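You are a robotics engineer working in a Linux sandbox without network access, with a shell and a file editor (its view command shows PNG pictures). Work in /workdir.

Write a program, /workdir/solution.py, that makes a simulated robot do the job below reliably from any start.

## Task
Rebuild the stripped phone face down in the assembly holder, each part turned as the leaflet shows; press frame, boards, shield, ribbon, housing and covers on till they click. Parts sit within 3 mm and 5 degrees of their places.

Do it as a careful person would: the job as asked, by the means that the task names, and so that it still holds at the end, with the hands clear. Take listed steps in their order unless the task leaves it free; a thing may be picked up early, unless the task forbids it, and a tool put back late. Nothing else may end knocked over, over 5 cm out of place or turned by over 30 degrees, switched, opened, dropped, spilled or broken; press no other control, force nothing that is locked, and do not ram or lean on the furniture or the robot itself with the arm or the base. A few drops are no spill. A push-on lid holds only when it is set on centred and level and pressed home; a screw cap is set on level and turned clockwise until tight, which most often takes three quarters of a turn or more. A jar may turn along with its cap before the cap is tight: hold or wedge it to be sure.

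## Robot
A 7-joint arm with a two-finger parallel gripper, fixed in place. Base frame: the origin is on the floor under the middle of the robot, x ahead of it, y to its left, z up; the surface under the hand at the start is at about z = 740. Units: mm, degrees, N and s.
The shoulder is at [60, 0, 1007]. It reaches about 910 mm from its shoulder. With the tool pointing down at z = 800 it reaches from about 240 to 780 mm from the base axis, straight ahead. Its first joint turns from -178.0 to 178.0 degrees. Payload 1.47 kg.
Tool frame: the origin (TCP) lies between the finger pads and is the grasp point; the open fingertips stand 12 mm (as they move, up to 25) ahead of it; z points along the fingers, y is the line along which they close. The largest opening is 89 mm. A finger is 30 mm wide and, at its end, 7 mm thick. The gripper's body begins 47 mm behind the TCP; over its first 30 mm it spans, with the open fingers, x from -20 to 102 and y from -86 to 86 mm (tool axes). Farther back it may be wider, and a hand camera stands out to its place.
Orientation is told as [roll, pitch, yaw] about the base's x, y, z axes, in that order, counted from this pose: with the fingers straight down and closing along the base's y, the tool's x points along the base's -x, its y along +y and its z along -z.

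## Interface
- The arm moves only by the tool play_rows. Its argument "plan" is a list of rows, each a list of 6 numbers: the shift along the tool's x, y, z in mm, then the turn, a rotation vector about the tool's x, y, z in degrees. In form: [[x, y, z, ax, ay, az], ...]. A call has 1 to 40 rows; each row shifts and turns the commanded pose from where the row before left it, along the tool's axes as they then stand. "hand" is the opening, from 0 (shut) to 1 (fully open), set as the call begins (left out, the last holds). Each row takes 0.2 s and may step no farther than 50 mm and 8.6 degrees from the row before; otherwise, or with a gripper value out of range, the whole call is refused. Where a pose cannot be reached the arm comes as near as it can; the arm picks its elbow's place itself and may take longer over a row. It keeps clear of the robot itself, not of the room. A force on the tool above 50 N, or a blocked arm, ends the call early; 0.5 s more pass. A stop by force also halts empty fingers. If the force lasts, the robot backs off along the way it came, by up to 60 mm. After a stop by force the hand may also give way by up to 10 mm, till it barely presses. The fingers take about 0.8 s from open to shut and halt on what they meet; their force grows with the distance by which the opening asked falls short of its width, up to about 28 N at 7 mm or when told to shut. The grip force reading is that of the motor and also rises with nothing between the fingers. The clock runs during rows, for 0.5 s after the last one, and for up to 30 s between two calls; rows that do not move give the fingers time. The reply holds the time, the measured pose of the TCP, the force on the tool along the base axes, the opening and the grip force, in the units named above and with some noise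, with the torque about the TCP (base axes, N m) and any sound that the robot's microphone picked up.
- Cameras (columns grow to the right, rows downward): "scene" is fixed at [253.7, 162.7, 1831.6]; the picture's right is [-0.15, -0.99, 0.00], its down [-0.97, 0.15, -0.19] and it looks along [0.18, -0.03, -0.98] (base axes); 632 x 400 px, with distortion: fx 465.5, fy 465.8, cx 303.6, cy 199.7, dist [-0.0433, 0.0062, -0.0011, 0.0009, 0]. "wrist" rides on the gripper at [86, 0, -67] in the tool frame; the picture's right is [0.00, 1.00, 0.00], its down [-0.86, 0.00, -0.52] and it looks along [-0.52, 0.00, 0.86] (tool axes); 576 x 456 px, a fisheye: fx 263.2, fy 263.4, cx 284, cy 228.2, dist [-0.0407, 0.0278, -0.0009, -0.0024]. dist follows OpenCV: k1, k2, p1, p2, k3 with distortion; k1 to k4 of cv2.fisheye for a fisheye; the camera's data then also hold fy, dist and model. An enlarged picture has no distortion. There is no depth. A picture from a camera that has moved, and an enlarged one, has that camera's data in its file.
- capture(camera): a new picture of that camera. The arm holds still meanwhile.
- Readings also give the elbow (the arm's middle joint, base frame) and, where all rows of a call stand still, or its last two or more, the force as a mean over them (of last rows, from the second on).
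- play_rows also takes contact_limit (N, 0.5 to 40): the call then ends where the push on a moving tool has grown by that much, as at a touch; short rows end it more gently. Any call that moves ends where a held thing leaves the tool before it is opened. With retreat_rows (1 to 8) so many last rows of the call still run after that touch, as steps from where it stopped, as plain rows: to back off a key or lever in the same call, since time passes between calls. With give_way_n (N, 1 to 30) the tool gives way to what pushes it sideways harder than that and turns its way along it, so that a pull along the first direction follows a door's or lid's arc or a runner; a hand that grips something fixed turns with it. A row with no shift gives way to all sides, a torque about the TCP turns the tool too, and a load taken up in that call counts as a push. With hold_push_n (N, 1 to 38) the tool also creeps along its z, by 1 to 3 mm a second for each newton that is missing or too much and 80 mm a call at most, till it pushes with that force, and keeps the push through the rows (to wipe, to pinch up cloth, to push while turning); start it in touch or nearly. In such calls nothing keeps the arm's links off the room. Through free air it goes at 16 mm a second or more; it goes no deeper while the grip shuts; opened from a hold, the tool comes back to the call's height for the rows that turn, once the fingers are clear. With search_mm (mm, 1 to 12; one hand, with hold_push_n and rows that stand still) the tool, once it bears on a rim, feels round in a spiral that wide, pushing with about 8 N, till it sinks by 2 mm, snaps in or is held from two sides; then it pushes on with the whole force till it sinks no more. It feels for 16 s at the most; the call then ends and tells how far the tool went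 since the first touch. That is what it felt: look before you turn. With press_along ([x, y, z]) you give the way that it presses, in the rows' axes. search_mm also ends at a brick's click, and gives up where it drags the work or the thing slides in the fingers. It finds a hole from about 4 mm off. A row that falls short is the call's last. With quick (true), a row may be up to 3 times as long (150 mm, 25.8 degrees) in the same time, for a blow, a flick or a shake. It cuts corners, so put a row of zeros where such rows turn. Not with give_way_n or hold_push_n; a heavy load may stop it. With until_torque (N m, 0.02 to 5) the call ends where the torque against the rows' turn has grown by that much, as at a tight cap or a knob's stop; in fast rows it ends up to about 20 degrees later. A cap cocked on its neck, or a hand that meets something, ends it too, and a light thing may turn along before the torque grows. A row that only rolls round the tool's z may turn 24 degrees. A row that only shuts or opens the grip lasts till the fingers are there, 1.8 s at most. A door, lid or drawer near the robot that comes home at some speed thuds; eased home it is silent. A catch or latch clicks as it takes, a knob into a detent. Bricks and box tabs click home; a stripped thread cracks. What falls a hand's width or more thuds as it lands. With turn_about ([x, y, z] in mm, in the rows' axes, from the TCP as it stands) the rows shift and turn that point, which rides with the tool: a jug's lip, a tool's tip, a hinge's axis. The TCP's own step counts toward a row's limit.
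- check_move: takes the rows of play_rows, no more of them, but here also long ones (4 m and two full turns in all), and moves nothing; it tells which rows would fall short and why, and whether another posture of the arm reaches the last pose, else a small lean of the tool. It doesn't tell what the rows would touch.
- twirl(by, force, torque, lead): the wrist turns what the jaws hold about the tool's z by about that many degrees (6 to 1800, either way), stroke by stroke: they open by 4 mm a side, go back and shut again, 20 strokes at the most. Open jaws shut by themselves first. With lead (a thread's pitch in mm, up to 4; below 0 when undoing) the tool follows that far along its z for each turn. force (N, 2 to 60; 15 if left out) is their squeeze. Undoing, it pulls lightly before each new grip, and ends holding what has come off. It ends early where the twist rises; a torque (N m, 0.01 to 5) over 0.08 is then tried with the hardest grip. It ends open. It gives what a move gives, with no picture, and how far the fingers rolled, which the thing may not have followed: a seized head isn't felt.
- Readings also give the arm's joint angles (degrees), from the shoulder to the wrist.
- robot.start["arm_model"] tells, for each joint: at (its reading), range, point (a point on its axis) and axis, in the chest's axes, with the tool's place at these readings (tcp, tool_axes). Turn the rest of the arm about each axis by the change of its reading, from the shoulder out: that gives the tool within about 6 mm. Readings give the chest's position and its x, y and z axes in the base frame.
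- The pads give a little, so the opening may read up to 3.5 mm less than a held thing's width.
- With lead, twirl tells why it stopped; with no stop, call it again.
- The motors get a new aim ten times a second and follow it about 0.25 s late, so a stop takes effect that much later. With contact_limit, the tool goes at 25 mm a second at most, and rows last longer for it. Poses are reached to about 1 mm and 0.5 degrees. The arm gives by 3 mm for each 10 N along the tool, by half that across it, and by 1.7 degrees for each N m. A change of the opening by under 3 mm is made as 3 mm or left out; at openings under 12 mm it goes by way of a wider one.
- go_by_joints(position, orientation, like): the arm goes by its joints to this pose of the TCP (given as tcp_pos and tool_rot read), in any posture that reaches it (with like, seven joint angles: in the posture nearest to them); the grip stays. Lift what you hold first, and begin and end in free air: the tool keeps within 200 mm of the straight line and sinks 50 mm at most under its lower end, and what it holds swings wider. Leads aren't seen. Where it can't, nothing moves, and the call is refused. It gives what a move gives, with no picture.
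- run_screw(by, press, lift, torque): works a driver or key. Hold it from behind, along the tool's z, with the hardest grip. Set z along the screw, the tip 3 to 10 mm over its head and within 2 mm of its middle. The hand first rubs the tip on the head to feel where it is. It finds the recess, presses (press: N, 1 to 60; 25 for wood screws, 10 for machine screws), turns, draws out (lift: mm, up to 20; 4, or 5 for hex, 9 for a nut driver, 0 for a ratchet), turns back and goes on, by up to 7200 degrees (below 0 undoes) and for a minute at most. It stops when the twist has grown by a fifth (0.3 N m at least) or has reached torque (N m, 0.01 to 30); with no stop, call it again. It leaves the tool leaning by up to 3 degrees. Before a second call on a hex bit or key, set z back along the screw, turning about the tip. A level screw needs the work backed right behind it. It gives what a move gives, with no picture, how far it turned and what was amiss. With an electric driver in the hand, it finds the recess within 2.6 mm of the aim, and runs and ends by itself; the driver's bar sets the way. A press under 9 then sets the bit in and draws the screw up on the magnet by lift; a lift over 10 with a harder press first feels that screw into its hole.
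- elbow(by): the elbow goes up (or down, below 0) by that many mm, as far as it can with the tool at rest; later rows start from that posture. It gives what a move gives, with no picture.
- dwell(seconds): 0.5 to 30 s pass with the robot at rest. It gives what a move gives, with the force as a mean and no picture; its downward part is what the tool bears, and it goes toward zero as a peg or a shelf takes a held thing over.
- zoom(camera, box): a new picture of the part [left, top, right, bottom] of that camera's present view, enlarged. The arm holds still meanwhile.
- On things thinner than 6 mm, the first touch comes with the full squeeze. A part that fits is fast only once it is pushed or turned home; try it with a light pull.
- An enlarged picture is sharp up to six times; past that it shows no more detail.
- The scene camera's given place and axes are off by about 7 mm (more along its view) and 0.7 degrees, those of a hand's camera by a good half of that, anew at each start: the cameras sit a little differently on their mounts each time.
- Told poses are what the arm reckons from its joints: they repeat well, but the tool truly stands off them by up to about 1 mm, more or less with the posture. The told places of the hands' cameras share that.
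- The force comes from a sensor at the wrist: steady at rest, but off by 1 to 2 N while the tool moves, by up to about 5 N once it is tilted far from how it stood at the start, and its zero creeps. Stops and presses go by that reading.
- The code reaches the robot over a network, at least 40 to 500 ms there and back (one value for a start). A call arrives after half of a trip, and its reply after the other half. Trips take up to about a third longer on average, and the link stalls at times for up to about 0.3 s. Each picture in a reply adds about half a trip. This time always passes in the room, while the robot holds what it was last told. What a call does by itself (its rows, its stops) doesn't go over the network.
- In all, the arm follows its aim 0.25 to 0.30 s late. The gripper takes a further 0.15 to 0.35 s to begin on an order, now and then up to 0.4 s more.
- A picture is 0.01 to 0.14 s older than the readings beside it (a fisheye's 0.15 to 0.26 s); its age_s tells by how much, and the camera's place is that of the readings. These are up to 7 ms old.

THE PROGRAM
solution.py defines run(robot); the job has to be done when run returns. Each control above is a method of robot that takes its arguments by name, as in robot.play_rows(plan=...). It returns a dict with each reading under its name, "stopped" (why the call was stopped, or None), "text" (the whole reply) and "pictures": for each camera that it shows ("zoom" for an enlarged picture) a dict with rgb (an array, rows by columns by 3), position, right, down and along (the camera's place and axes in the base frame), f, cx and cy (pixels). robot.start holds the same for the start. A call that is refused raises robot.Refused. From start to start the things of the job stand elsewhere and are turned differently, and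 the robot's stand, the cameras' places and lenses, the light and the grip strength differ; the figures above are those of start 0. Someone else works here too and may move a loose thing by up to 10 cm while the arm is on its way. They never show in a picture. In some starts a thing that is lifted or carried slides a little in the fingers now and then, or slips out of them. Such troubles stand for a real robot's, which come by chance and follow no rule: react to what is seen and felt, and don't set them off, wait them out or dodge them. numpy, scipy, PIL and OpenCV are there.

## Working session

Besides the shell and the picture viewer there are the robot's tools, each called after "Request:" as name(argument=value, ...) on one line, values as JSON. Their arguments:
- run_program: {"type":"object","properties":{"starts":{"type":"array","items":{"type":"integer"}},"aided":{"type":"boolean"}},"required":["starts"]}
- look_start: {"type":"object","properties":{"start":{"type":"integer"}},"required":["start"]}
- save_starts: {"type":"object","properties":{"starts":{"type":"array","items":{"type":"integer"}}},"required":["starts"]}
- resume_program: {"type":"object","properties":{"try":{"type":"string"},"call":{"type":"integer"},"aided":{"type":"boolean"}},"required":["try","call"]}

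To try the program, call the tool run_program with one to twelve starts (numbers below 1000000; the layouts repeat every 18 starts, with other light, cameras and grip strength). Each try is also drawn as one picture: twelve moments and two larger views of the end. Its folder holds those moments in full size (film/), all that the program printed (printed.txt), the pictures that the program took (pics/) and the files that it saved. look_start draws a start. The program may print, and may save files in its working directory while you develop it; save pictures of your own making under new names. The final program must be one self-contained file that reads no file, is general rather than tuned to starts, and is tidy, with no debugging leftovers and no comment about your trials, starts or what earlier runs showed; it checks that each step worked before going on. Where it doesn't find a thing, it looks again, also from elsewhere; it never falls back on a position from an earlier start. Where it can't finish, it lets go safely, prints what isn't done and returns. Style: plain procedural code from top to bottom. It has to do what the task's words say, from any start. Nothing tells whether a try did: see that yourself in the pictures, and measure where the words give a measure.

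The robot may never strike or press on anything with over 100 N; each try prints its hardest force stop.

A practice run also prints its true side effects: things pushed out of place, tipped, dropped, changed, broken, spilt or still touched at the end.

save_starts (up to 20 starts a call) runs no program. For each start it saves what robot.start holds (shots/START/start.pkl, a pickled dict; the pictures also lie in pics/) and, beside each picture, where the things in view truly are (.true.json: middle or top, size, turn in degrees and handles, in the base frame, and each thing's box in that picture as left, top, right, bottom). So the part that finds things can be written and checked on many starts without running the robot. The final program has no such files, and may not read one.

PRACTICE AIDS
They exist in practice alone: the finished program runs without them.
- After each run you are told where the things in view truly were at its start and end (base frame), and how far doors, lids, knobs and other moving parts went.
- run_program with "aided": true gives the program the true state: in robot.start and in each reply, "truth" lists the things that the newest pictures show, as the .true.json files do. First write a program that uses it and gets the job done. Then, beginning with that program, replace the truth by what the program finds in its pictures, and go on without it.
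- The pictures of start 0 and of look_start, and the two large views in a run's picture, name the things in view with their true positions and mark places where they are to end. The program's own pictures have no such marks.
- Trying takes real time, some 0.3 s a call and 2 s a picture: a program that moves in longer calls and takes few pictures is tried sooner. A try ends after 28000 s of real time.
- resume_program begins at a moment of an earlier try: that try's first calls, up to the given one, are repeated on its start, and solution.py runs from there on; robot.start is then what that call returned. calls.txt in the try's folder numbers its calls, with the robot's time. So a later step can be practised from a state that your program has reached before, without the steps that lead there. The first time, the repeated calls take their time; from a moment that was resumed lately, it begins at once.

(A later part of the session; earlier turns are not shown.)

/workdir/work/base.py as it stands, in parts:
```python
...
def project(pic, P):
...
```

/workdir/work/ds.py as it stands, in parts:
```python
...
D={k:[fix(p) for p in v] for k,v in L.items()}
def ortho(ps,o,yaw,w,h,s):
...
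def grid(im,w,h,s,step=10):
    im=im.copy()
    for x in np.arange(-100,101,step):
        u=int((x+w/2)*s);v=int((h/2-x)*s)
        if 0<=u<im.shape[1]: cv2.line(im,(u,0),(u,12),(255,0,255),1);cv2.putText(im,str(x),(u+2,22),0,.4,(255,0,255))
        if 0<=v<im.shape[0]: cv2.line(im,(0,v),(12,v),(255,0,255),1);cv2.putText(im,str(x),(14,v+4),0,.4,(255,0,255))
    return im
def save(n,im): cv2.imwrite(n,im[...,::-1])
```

View /workdir/work/t.png

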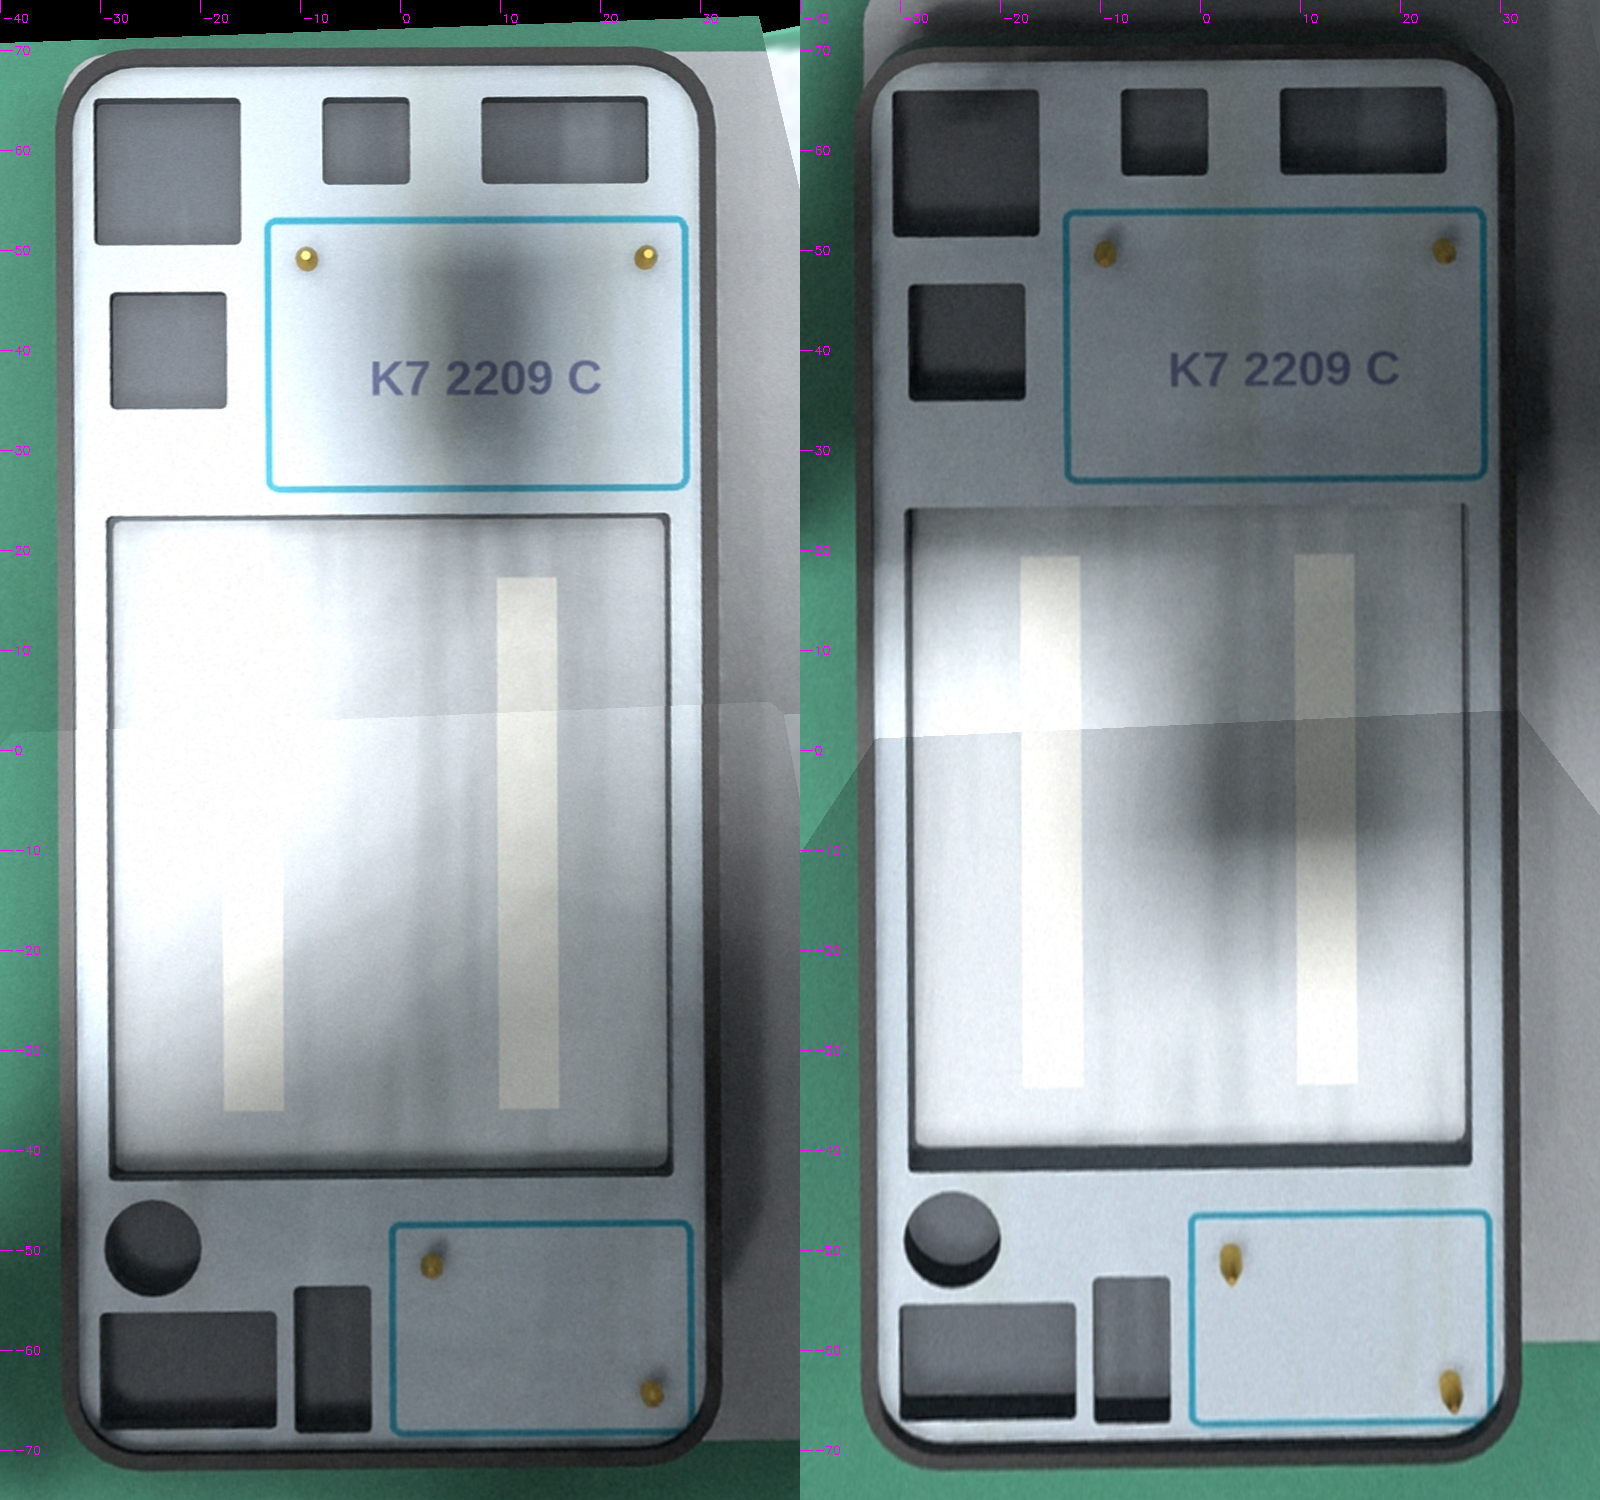

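```bash
cd /workdir && python3 - <<'E'
import sys;sys.path.insert(0,'work')
from ds import *
s=7
a=grid(ortho(D['screen',0],[428,358,755],-92,80,150,s),80,150,s)
b=grid(ortho(D['housing',0],[516,-210,754],-89,80,150,s),80,150,s)
c=grid(ortho(D['plate',0],[517,-310,754],-89,80,150,s),80,150,s)
save('work/t.png',np.hstack([a,b,c]))
s=6
a=grid(ortho(D['holder',0],[495,68,750],-93,160,200,s),160,200,s)
b=grid(ortho(D['holder',1],[495,68,750],-93,160,200,s),160,200,s)
save('work/t2.png',np.hstack([a,b]))
E
```

```text
(no output)
```

View /workdir/work/t.png

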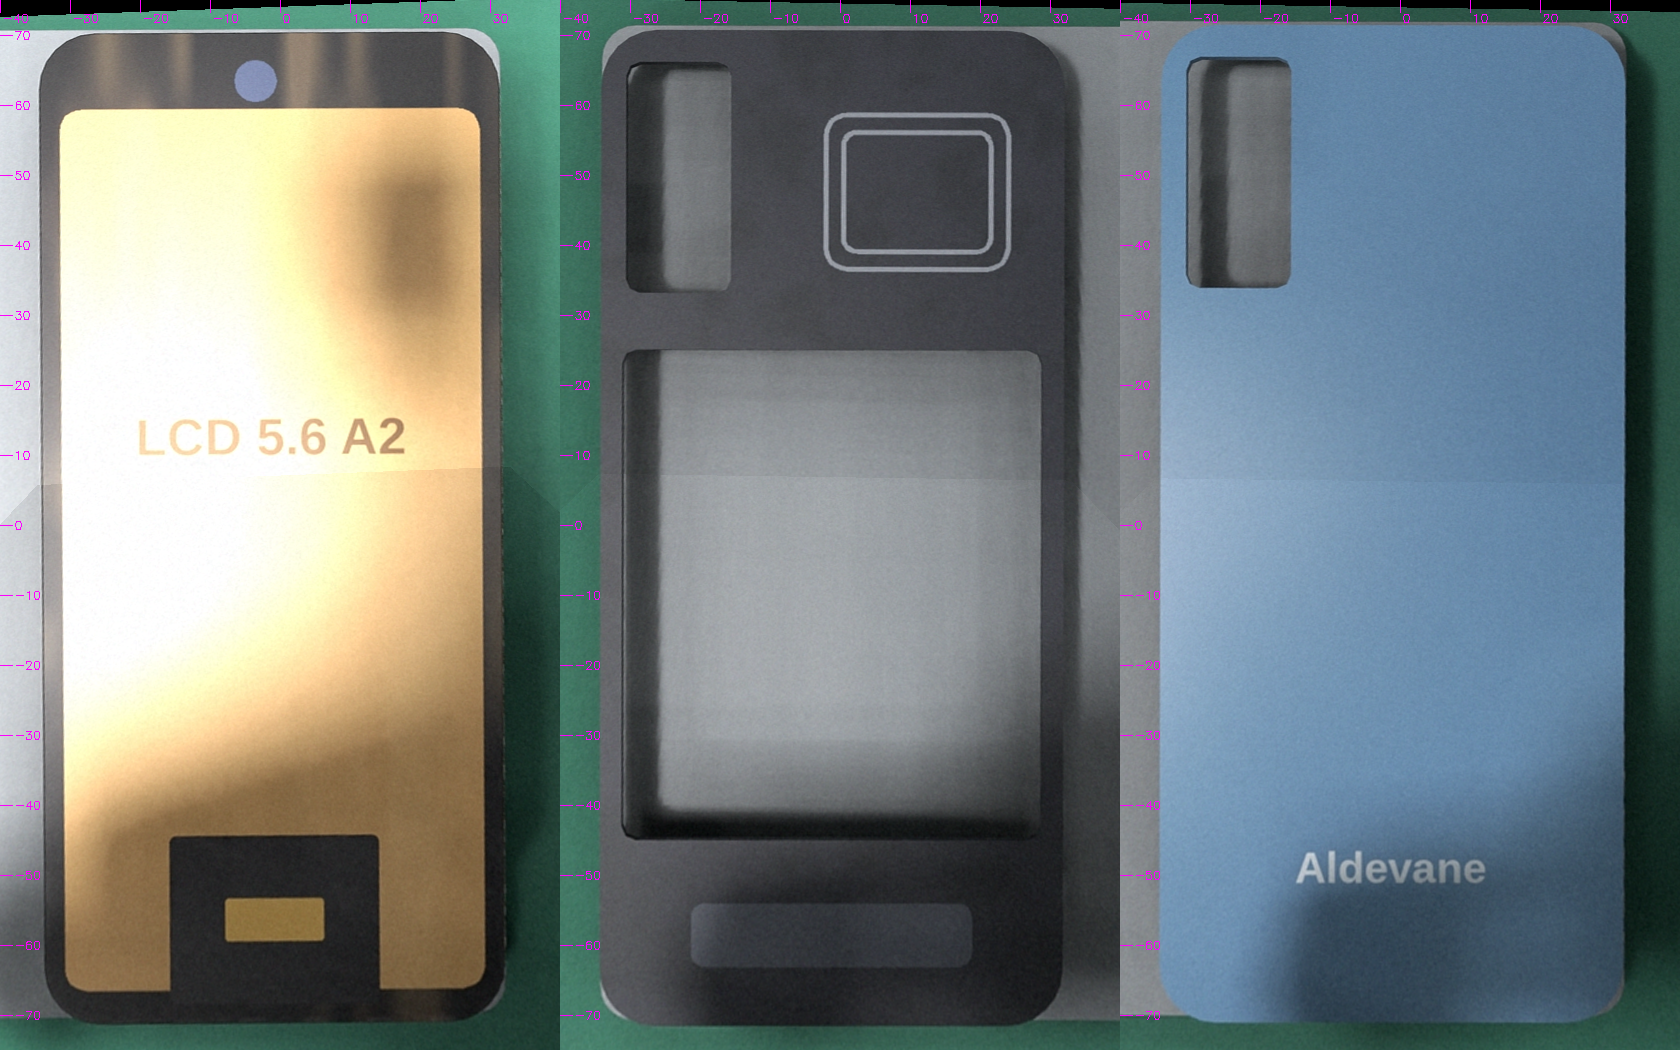

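View /workdir/work/t2.png

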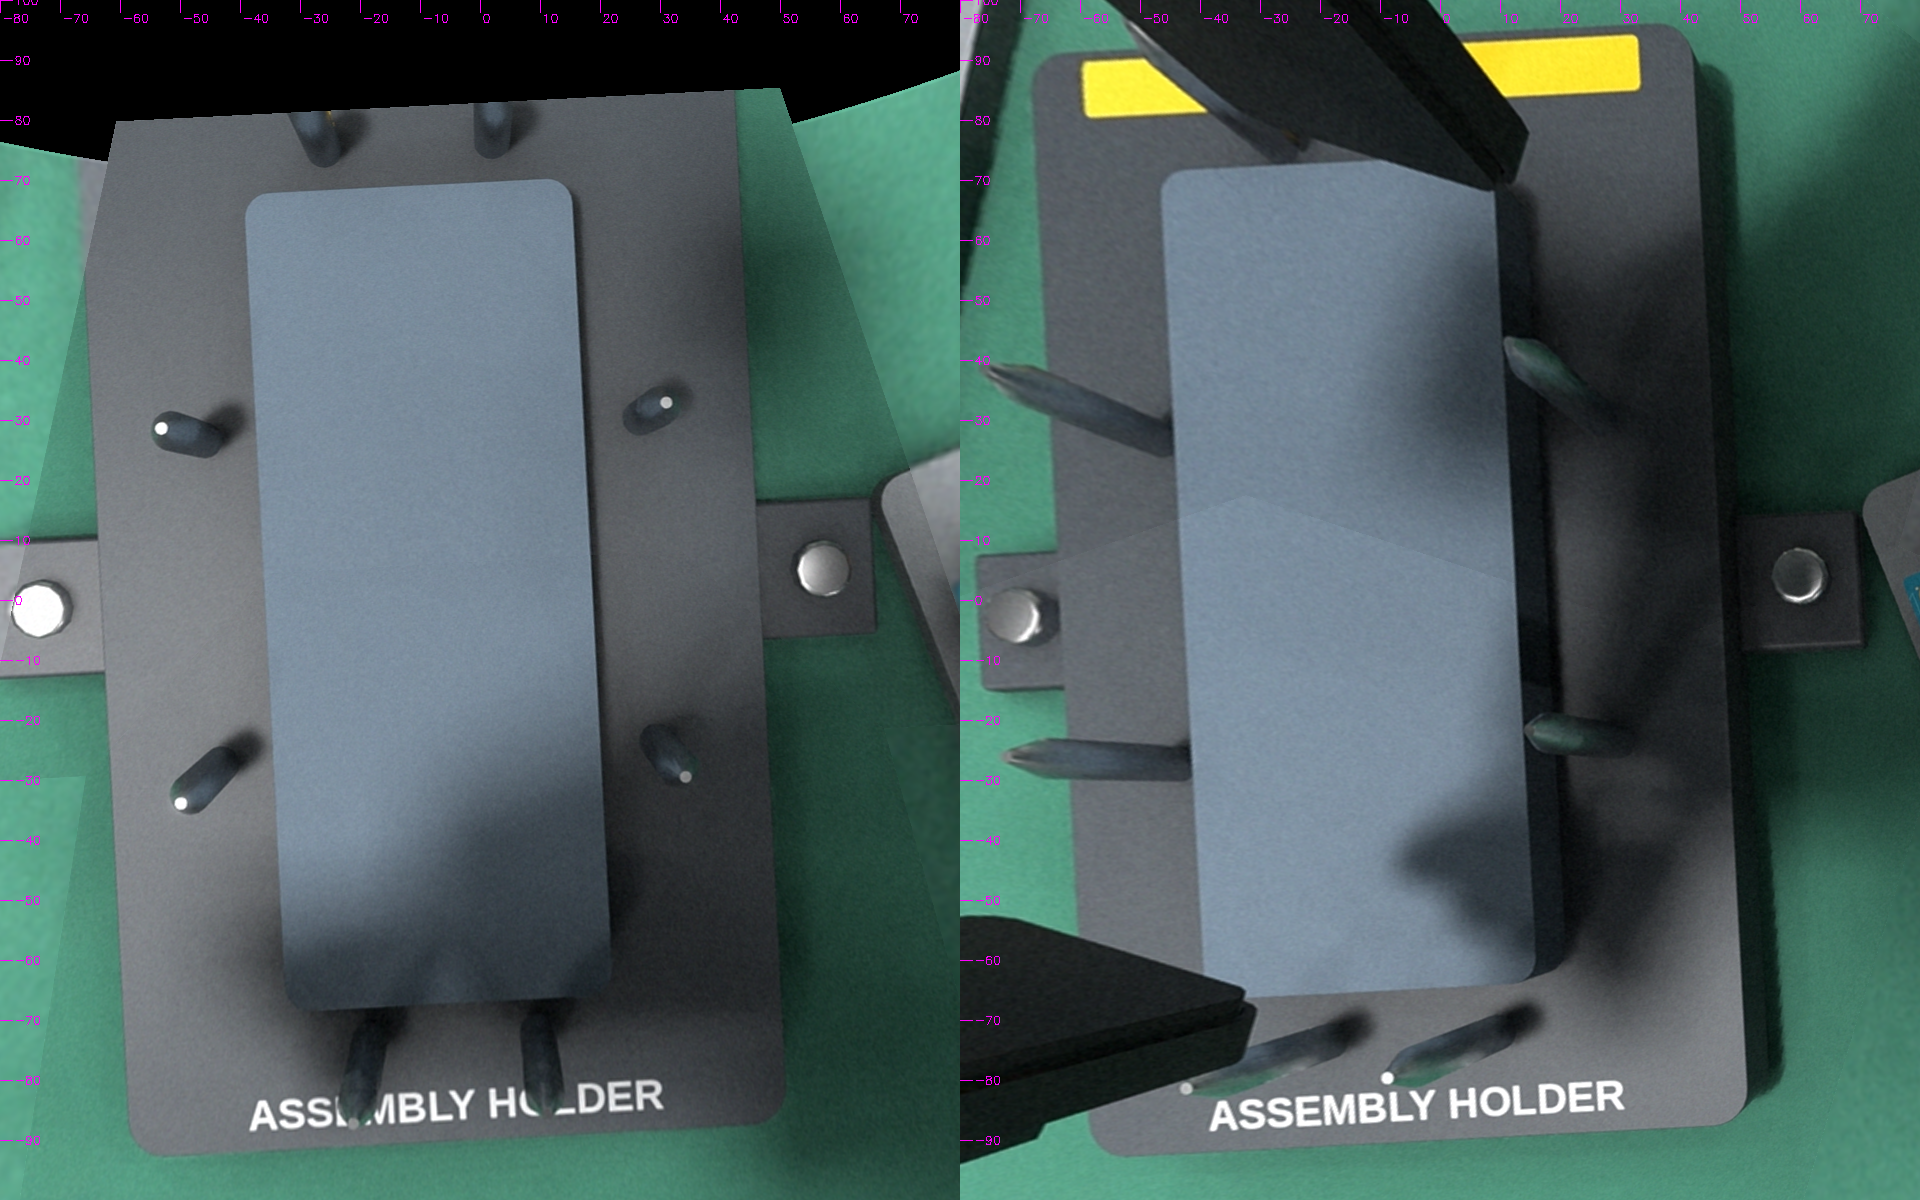

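```bash
cd /workdir && python3 - <<'E'
import sys;sys.path.insert(0,'work')
from ds import *
s=12
P={'lcam':('smallA',[623,205,759]),'gold':('smallA',[611,162,759]),'ear':('smallA',[571,173,758]),'motor':('smallA',[542,227,758]),'loud':('smallB',[502,238,758]),'jack':('smallB',[530,184,758]),'shield':('smallB',[490,195,756])}
rows=[]
for k in range(4):
    rows.append(np.hstack([ortho(D[g,k],np.array(o)+[0,1,0],-105,24,24,11) for n,(g,o) in P.items()]))
save('work/t.png',np.vstack(rows))
s=12
a=[grid(ortho(D['circ',k][:2],[487,-34,754.3],-71,50,36,s),50,36,s,5) for k in (0,2,3)]
b=[grid(ortho(D['circ',k][:3],[440,-50,754.3],-71,50,30,s),50,30,s,5) for k in (0,2,3)]
c=[grid(ortho(D['smallB',k],[451,230,756],-15,50,28,s),50,28,s,5) for k in (0,2,3)]
save('work/t2.png',np.vstack([np.hstack(a),np.hstack(b),np.hstack(c)]))
E
```

```text
(no output)
```

View /workdir/work/t.png

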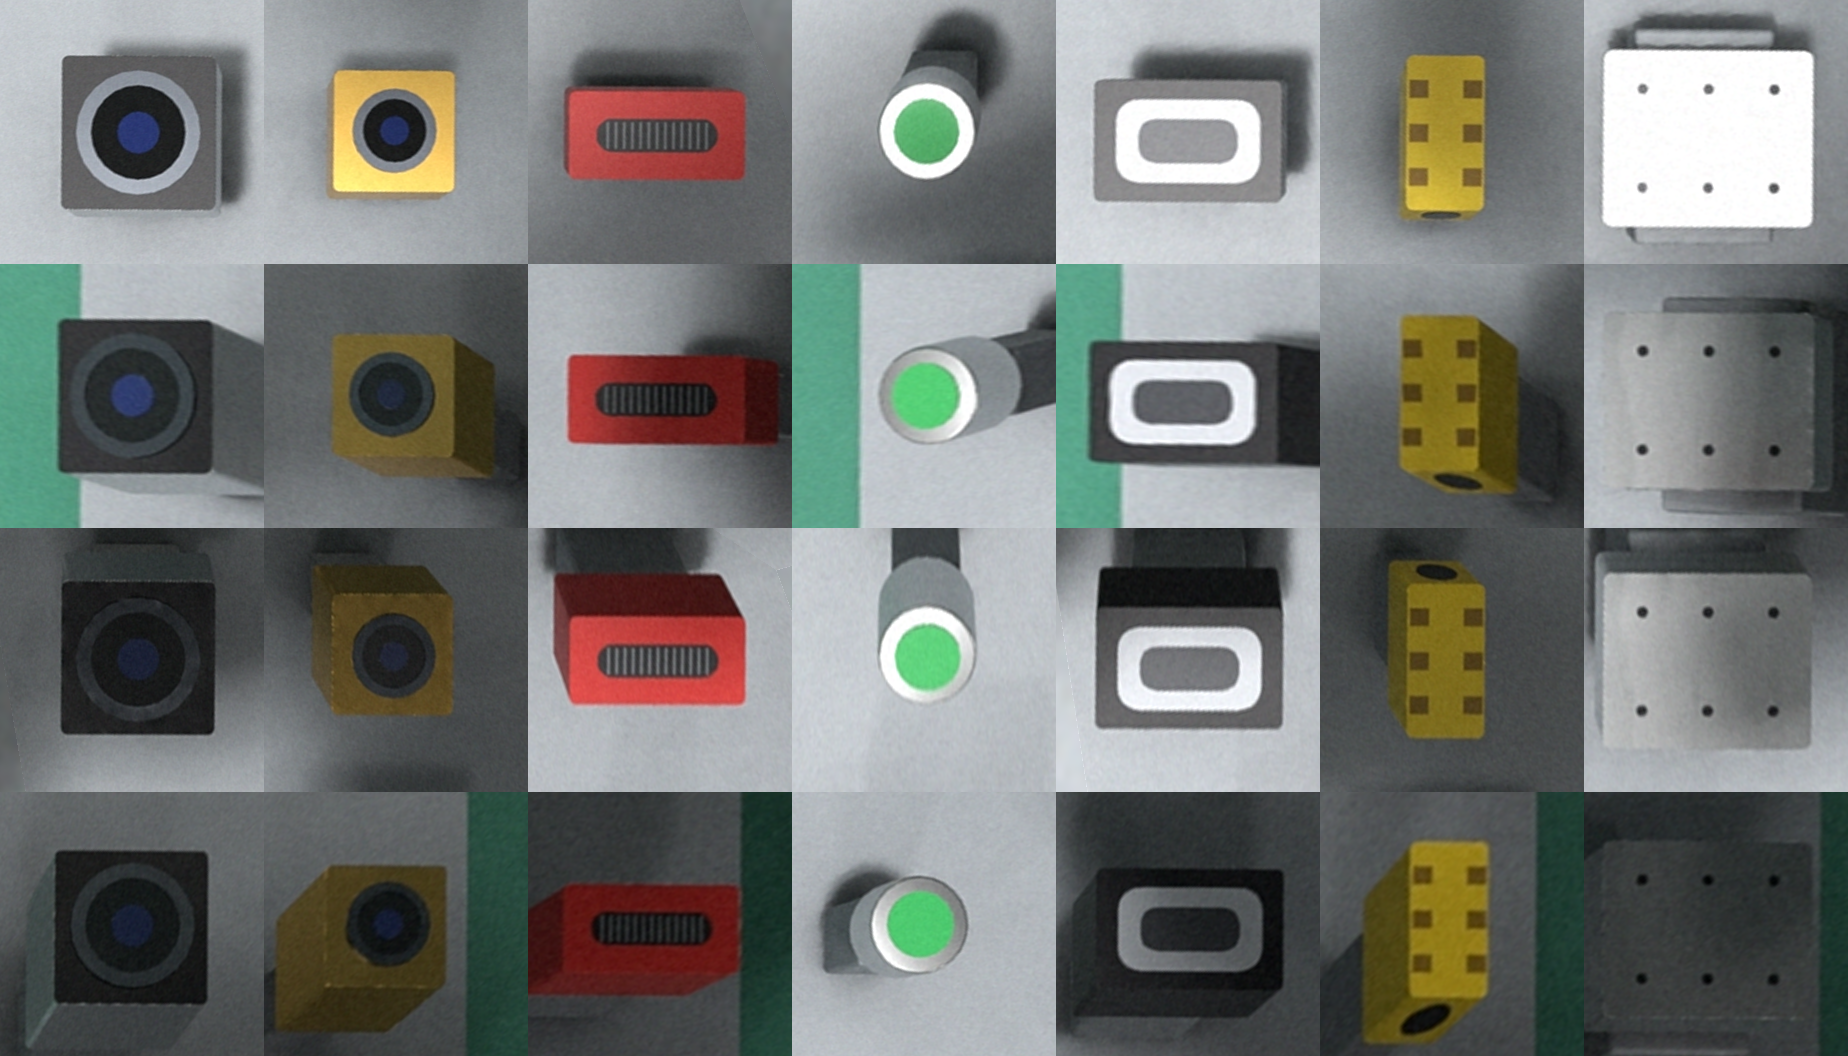

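View /workdir/work/t2.png

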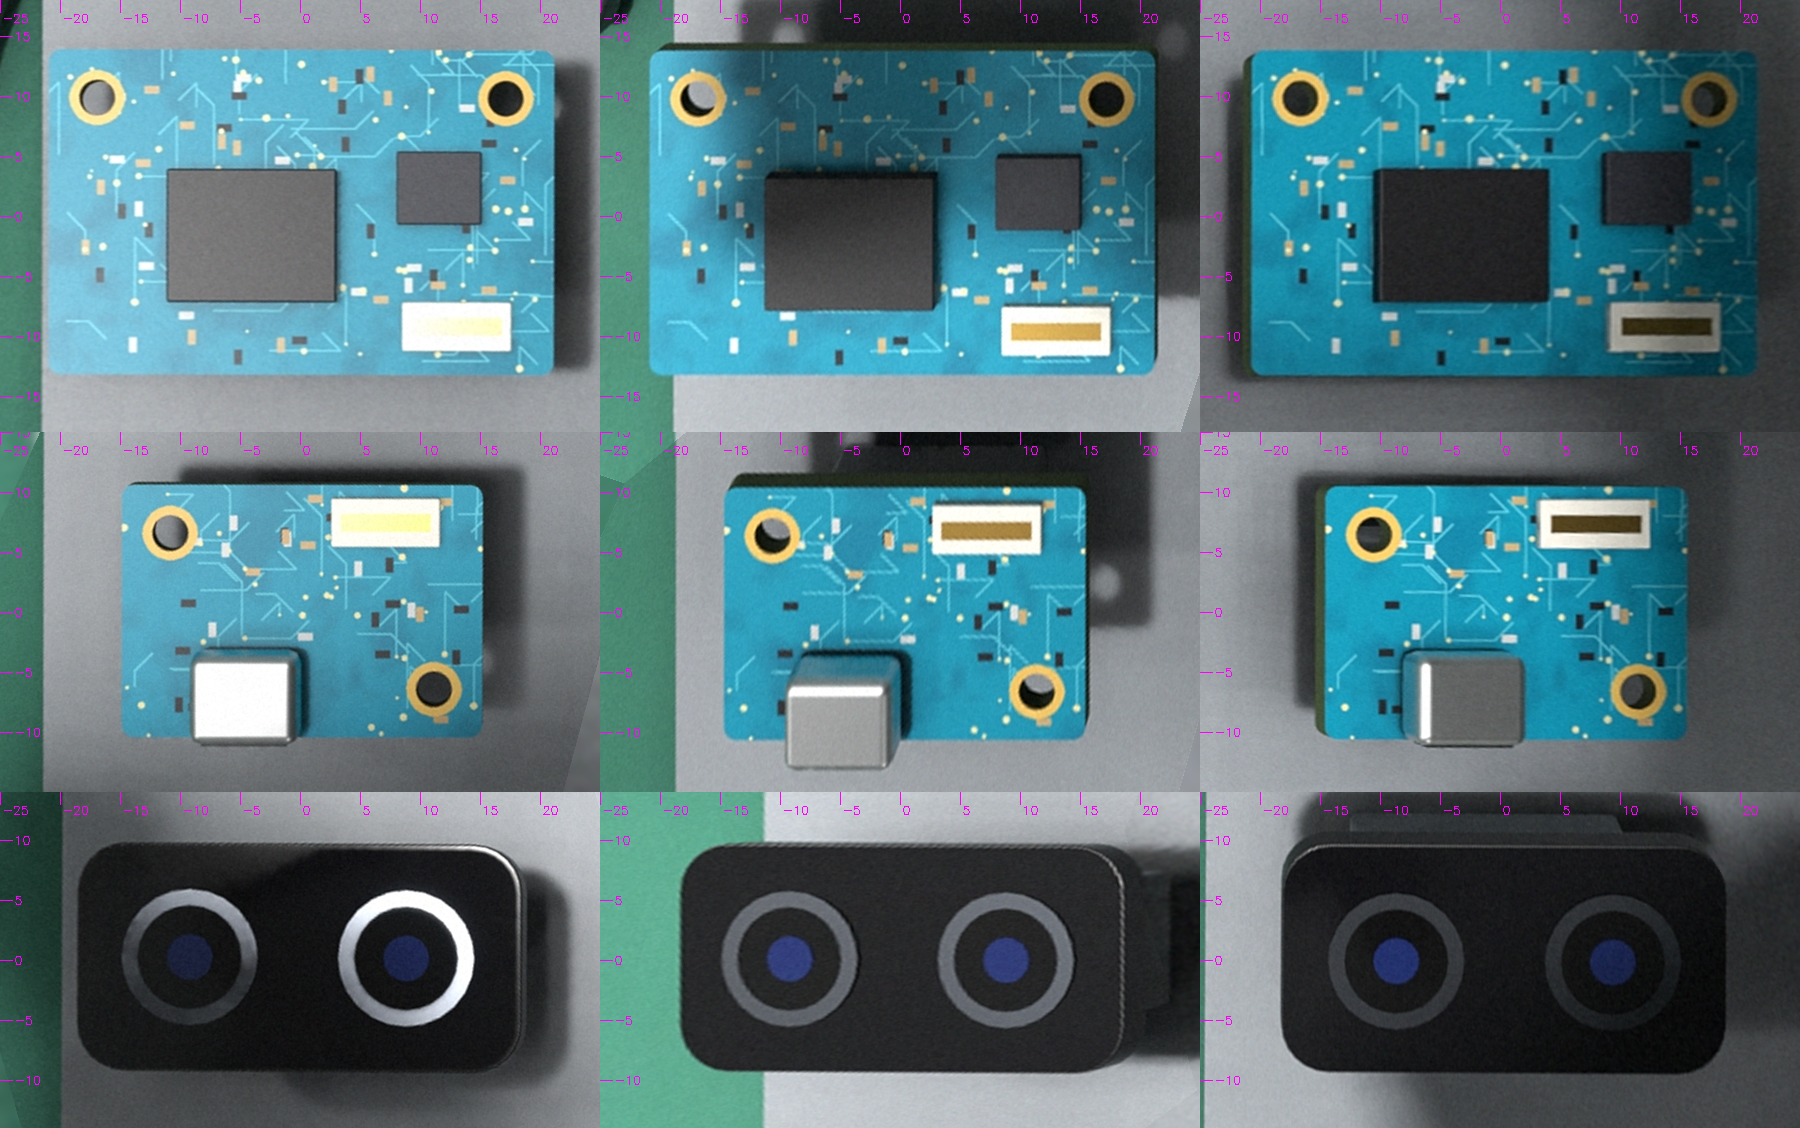

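```bash
cd /workdir && cat > work/fitgeo.py <<'E'
import sys;sys.path.insert(0,'work')
from ds import *
from scipy.optimize import least_squares
def outline(sh,counts=None,step=0.8):
    cx,cy,w,h,r,z=sh[:6]
    if counts is None: counts=(int(max(w-2*r,0)/step),int(max(h-2*r,0)/step),int(np.pi/2*r/step+.5) if r>.7 else 0)
    nw,nh,nc=counts
    P=[];N=[]
    a,b=w/2-r,h/2-r
    for k in range(4):
        ang=k*np.pi/2;n=np.array([np.cos(ang),np.sin(ang)]);t=np.array([-n[1],n[0]])
        m,half,off=(nh,b,w/2) if k%2==0 else (nw,a,h/2)
        for u in (np.arange(m)+.5)/max(m,1)*2-1: P.append(n*off+t*u*half*(1 if r>.7 else .9));N.append(n)
        c=np.array([a,b])*np.sign(n+t)
        for u in (np.arange(nc)+.5)/max(nc,1):
            d=np.array([np.cos(ang+u*np.pi/2),np.sin(ang+u*np.pi/2)]);P.append(c+r*d);N.append(d)
    P=np.array(P)+[cx,cy];N=np.array(N)
    return np.c_[P,np.full(len(P),z)],np.c_[N,np.zeros(len(N))],counts
def measure(p,P,N,reach):
    uv=project(p,P);T=np.cross([0,0,1.],N)
    t=project(p,P+.1*T)-uv;t/=np.linalg.norm(t,axis=1)[:,None];n=np.c_[t[:,1],-t[:,0]]
    sc=((project(p,P+.1*N)-uv)*n).sum(1)/.1;n*=np.sign(sc)[:,None];sc=abs(sc)
    K=int(np.ceil(reach*np.median(sc)*2))+4;o=np.arange(-K,K+1)*.5
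    g=uv[:,None,None]+n[:,None,None]*o[None,:,None,None]+t[:,None,None]*np.array([-1.5,0,1.5])[None,None,:,None]
    g=g.reshape(len(P),-1,2).astype(np.float32)
    v=cv2.remap(p['rgb'].astype(np.float32),g[...,0],g[...,1],cv2.INTER_LINEAR).reshape(len(P),-1,3,3).mean(2)
    d=np.linalg.norm(v[:,4:]+v[:,3:-1]-v[:,1:-3]-v[:,:-4],axis=2)/2;o=o[2:-2]
    pk=(d[:,1:-1]>=d[:,:-2])&(d[:,1:-1]>=d[:,2:])
    w=d[:,1:-1]*pk*np.exp(-.5*(o[1:-1]/(reach*sc[:,None]*.6))**2)
    i=w.argmax(1)+1;j=np.arange(len(P));a,b,c=d[j,i-1],d[j,i],d[j,i+1]
    off=o[i]+.25*(a-c)/np.minimum(a-2*b+c,-1e-6)
    H,W=p['rgb'].shape[:2]
    ok=(uv>4).all(1)&(uv<[W-5,H-5]).all(1)&(w.max(1)>0)&(abs(off)<reach*sc*1.2)&(b>10)
    return uv+n*off[:,None],n,sc,ok,b
def pose(v): return Rot.from_euler('xyz',[v[4],v[5],v[3]],degrees=True).as_matrix(),np.array(v[:3])
def fit(name,views,p0,shapes,fixed=(),step=.8,first=1.5,show=True,zoomsel=slice(1,None)):
    """shapes: list of (label,cx,cy,w,h,r,z,kind); the first one's centre and z are fixed"""
    S=np.array([s[1:7] for s in shapes],float);S0=S.copy();kinds=[s[7] if len(s)>7 else '' for s in shapes]
    cnt=[outline(s,step=step)[2] for s in S]
    circ=[abs(s[2]-2*s[4])<1e-6 and abs(s[3]-s[2])<1e-6 for s in S]
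    V=np.tile(np.r_[p0,0,0],(len(views),1)).astype(float)
    def pts(S):
        S=S.copy()
        for i,c in enumerate(circ):
            if c: S[i,3]=S[i,2];S[i,4]=S[i,2]/2
        for i,k in enumerate(kinds):
            if k in('foot','floor'): S[i,:5]=S[i-1,:5]
        o=[outline(s,c) for s,c in zip(S,cnt)]
        return np.vstack([a[0] for a in o]),np.vstack([a[1] for a in o]),np.concatenate([[i]*len(a[0]) for i,a in enumerate(o)]),S
    for it,reach in enumerate([first,first,first*.6,.7,.6,.45,.35,.3]):
        P,N,idx,S=pts(S);obs=[]
        for k,ps in enumerate(views):
            R,t=pose(V[k]);W=P@R.T+t;Nw=N@R.T
            for p in ps[zoomsel]:
                m,n,sc,ok,b=measure(p,W,Nw,reach)
                to=p['position']-W;face=(to*Nw).sum(1)/to[:,2];kk=np.array(kinds)[idx]
                ok&=np.where(kk=='foot',face>.3,np.where(kk=='floor',face<-.3,True))
                if it<3: ok&=(kk!='foot')&(kk!='floor')
                obs.append((k,p,m[ok],n[ok],sc[ok],np.nonzero(ok)[0]))
        free=it>=3
        def res(x,raw=False):
            Vv=x[:V.size].reshape(V.shape);Sx=x[V.size:].reshape(S.shape) if free else S
            Px=pts(Sx)[0] if free else P;out=[]
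            for k,p,m,n,sc,i in obs:
                R,t=pose(Vv[k]);out.append(((project(p,Px[i]@R.T+t)-m)*n).sum(1)/sc)
            if raw: return out
            mu=Vv.mean(0)
            pri=[((Vv-mu)*[.3,.3,.3,2,2,2]).ravel()*.3,mu[4:]*1,[(mu[2]-p0[2])*(.02 if free else 1)]]
            if free:
                w=np.full(S.shape,.03);w[0,[0,1,5]]=100
                for f in fixed: w[f]=100
                pri.append(((Sx-S0)*w).ravel())
            e=np.concatenate(out);c=reach/4
            return np.concatenate([np.sign(e)*c*np.sqrt(np.log1p((e/c)**2))]+pri)
        r=least_squares(res,np.r_[V.ravel(),S.ravel()] if free else V.ravel(),max_nfev=6)
        V=r.x[:V.size].reshape(V.shape)
        if free: S=r.x[V.size:].reshape(S.shape)
    S=pts(S)[3];e=np.concatenate(res(r.x,True));ii=np.concatenate([idx[o[5]] for o in obs])
    print('==',name,V.mean(0).round(2),'spread',V.std(0).round(2))
    for i,s in enumerate(shapes):
        k=ii==i;print('  %-10s'%s[0],S[i].round(2),'n',k.sum(),'mad %.3f'%(np.median(abs(e[k])) if k.any() else -1))
    return V,S
def C(l,x,y,d,z,k=''): return (l,x,y,d,d,d/2,z,k)
def Vs(g): return [D[g,k] for k in range(4)]
E
cat > work/g1.py <<'E'
from fitgeo import *
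fit('frame',Vs('frame'),[430.8,459.3,756.3,-91.7],[
 ('bay',0,-9,56.5,66.4,.5,0),('bayf',0,-9,56.5,66.4,.5,-2,'floor'),
 ('lcam',-22,58.3,14.6,14.6,.4,0),('lcamf',-22,58.3,14.6,14.6,.4,-2,'floor'),('gold',-22,40.3,11.6,11.6,.4,0),('goldf',-22,40.3,11.6,11.6,.4,-2,'floor'),('selfie',-2.2,61.1,8.6,8.6,.4,0),('selfief',-2.2,61.1,8.6,8.6,.4,-2,'floor'),('ear',17.7,61.1,16.6,8.6,.4,0),('earf',17.7,61.1,16.6,8.6,.4,-2,'floor'),
 C('motor',-23.8,-49.3,9.6,0),C('motorf',-23.8,-49.3,9.6,-2,'floor'),('loud',-20.4,-61.4,17.6,11.6,.4,0),('loudf',-20.4,-61.4,17.6,11.6,.4,-2,'floor'),('jack',-6,-60.4,7.6,14.6,.4,0),('jackf',-6,-60.4,7.6,14.6,.4,-2,'floor'),
 ('bigO',8.9,39.9,42.5,27.5,1.2,0),('bigI',8.9,39.9,41.3,26.3,.7,0),('smO',14.9,-57.5,30.5,21.5,1.2,0),('smI',14.9,-57.5,29.3,20.3,.7,0),
 ('rimO',0,0,66,142,8,2.6),('rimI',0,0,62.6,138.6,6.3,2.6),('rimIf',0,0,62.6,138.6,6.3,0,'floor'),('rimO',0,0,66,142,8,2.6),('rimOf',0,0,66,142,8,-3.3,'foot')],step=1.2,first=.8)
fit('screen',Vs('screen'),[428,359.2,755,-91.7],[('out',0,0,66,142,8,0),('outf',0,0,66,142,8,-2,'foot'),('copper',0,-3.2,60,126,3,0),('pad',0,-56.2,14.2,6.1,.5,0),C('dot',-2,63.8,6,0),('flex',0,-56.2,30,24,1,0)],step=1.2,first=1)
E
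cd work && ln -sfn ../runs runs && ln -sfn . work && time python3 g1.py
```

```text
== frame [430.35 459.24 756.03 -91.67   0.04   0.23] spread [0.13 0.13 0.2  0.02 0.13 0.06]
  bay        [ 0.   -9.   56.88 66.85  5.55 -0.  ] n 872 mad 0.023
  bayf       [ 0.   -9.   56.88 66.85  5.55 -2.31] n 327 mad 0.105
  lcam       [-22.04  59.05  14.79  14.78   0.5   -0.04] n 172 mad 0.018
  lcamf      [-22.04  59.05  14.79  14.78   0.5   -1.96] n 41 mad 0.020
  gold       [-22.04  41.04  11.79  11.77   0.45  -0.02] n 144 mad 0.016
  goldf      [-22.04  41.04  11.79  11.77   0.45  -1.95] n 25 mad 0.024
  selfie     [-2.02 62.06  8.8   8.77  0.64 -0.03] n 96 mad 0.017
  selfief    [-2.02 62.06  8.8   8.77  0.64 -1.96] n 25 mad 0.020
  ear        [18.01 62.07 16.81  8.77  0.88 -0.04] n 144 mad 0.023
  earf       [18.01 62.07 16.81  8.77  0.88 -1.98] n 41 mad 0.023
  motor      [-24.03 -49.22   9.71   9.71   4.86   0.02] n 96 mad 0.015
  motorf     [-24.03 -49.22   9.71   9.71   4.86  -1.9 ] n 30 mad 0.015
  loud       [-20.53 -61.52  17.79  11.76  -0.07   0.02] n 176 mad 0.018
  loudf      [-20.53 -61.52  17.79  11.76  -0.07  -1.91] n 32 mad 0.013
  jack       [ -6.01 -60.52   7.8   14.77   1.37   0.02] n 128 mad 0.018
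  jackf      [ -6.01 -60.52   7.8   14.77   1.37  -1.91] n 27 mad 0.016
  bigO       [ 9.04 40.52 42.74 27.71  1.53  0.  ] n 456 mad 0.017
  bigI       [ 9.04 40.51 41.38 26.37  1.42 -0.01] n 424 mad 0.014
  smO        [ 14.73 -57.23  30.07  21.     1.11   0.03] n 336 mad 0.017
  smI        [ 15.06 -57.23  29.4   21.     1.41   0.03] n 304 mad 0.014
  rimO       [  0.    -0.12  65.22 140.82   8.65   3.  ] n 938 mad 0.022
  rimI       [  0.02   0.14  61.73 137.51   6.5    3.06] n 979 mad 0.033
  rimIf      [  0.02   0.14  61.73 137.51   6.5    0.69] n 470 mad 0.027
  rimO       [  0.    -0.12  65.22 140.81   8.59   3.  ] n 935 mad 0.022
  rimOf      [  0.    -0.12  65.22 140.81   8.59  -4.31] n 143 mad 0.022
== screen [427.66 359.18 754.43 -91.66   0.05   0.22] spread [0.07 0.1  0.14 0.01 0.09 0.07]
  out        [  0.    -0.    66.   141.98   8.16  -0.  ] n 1534 mad 0.027
  outf       [  0.    -0.    66.   141.98   8.16  -1.49] n 124 mad 0.069
  copper     [  0.04  -3.02  60.15 126.17   3.34   0.2 ] n 1402 mad 0.017
  pad        [  0.01 -55.98  14.18   6.18   0.36   0.31] n 120 mad 0.010
  dot        [-2.   64.02  6.    6.    3.    0.18] n 64 mad 0.018
  flex       [  0.01 -56.    30.02  24.07   1.15   0.21] n 300 mad 0.012
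real	1m12.307s
user	1m21.520s
sys	0m0.444s
```

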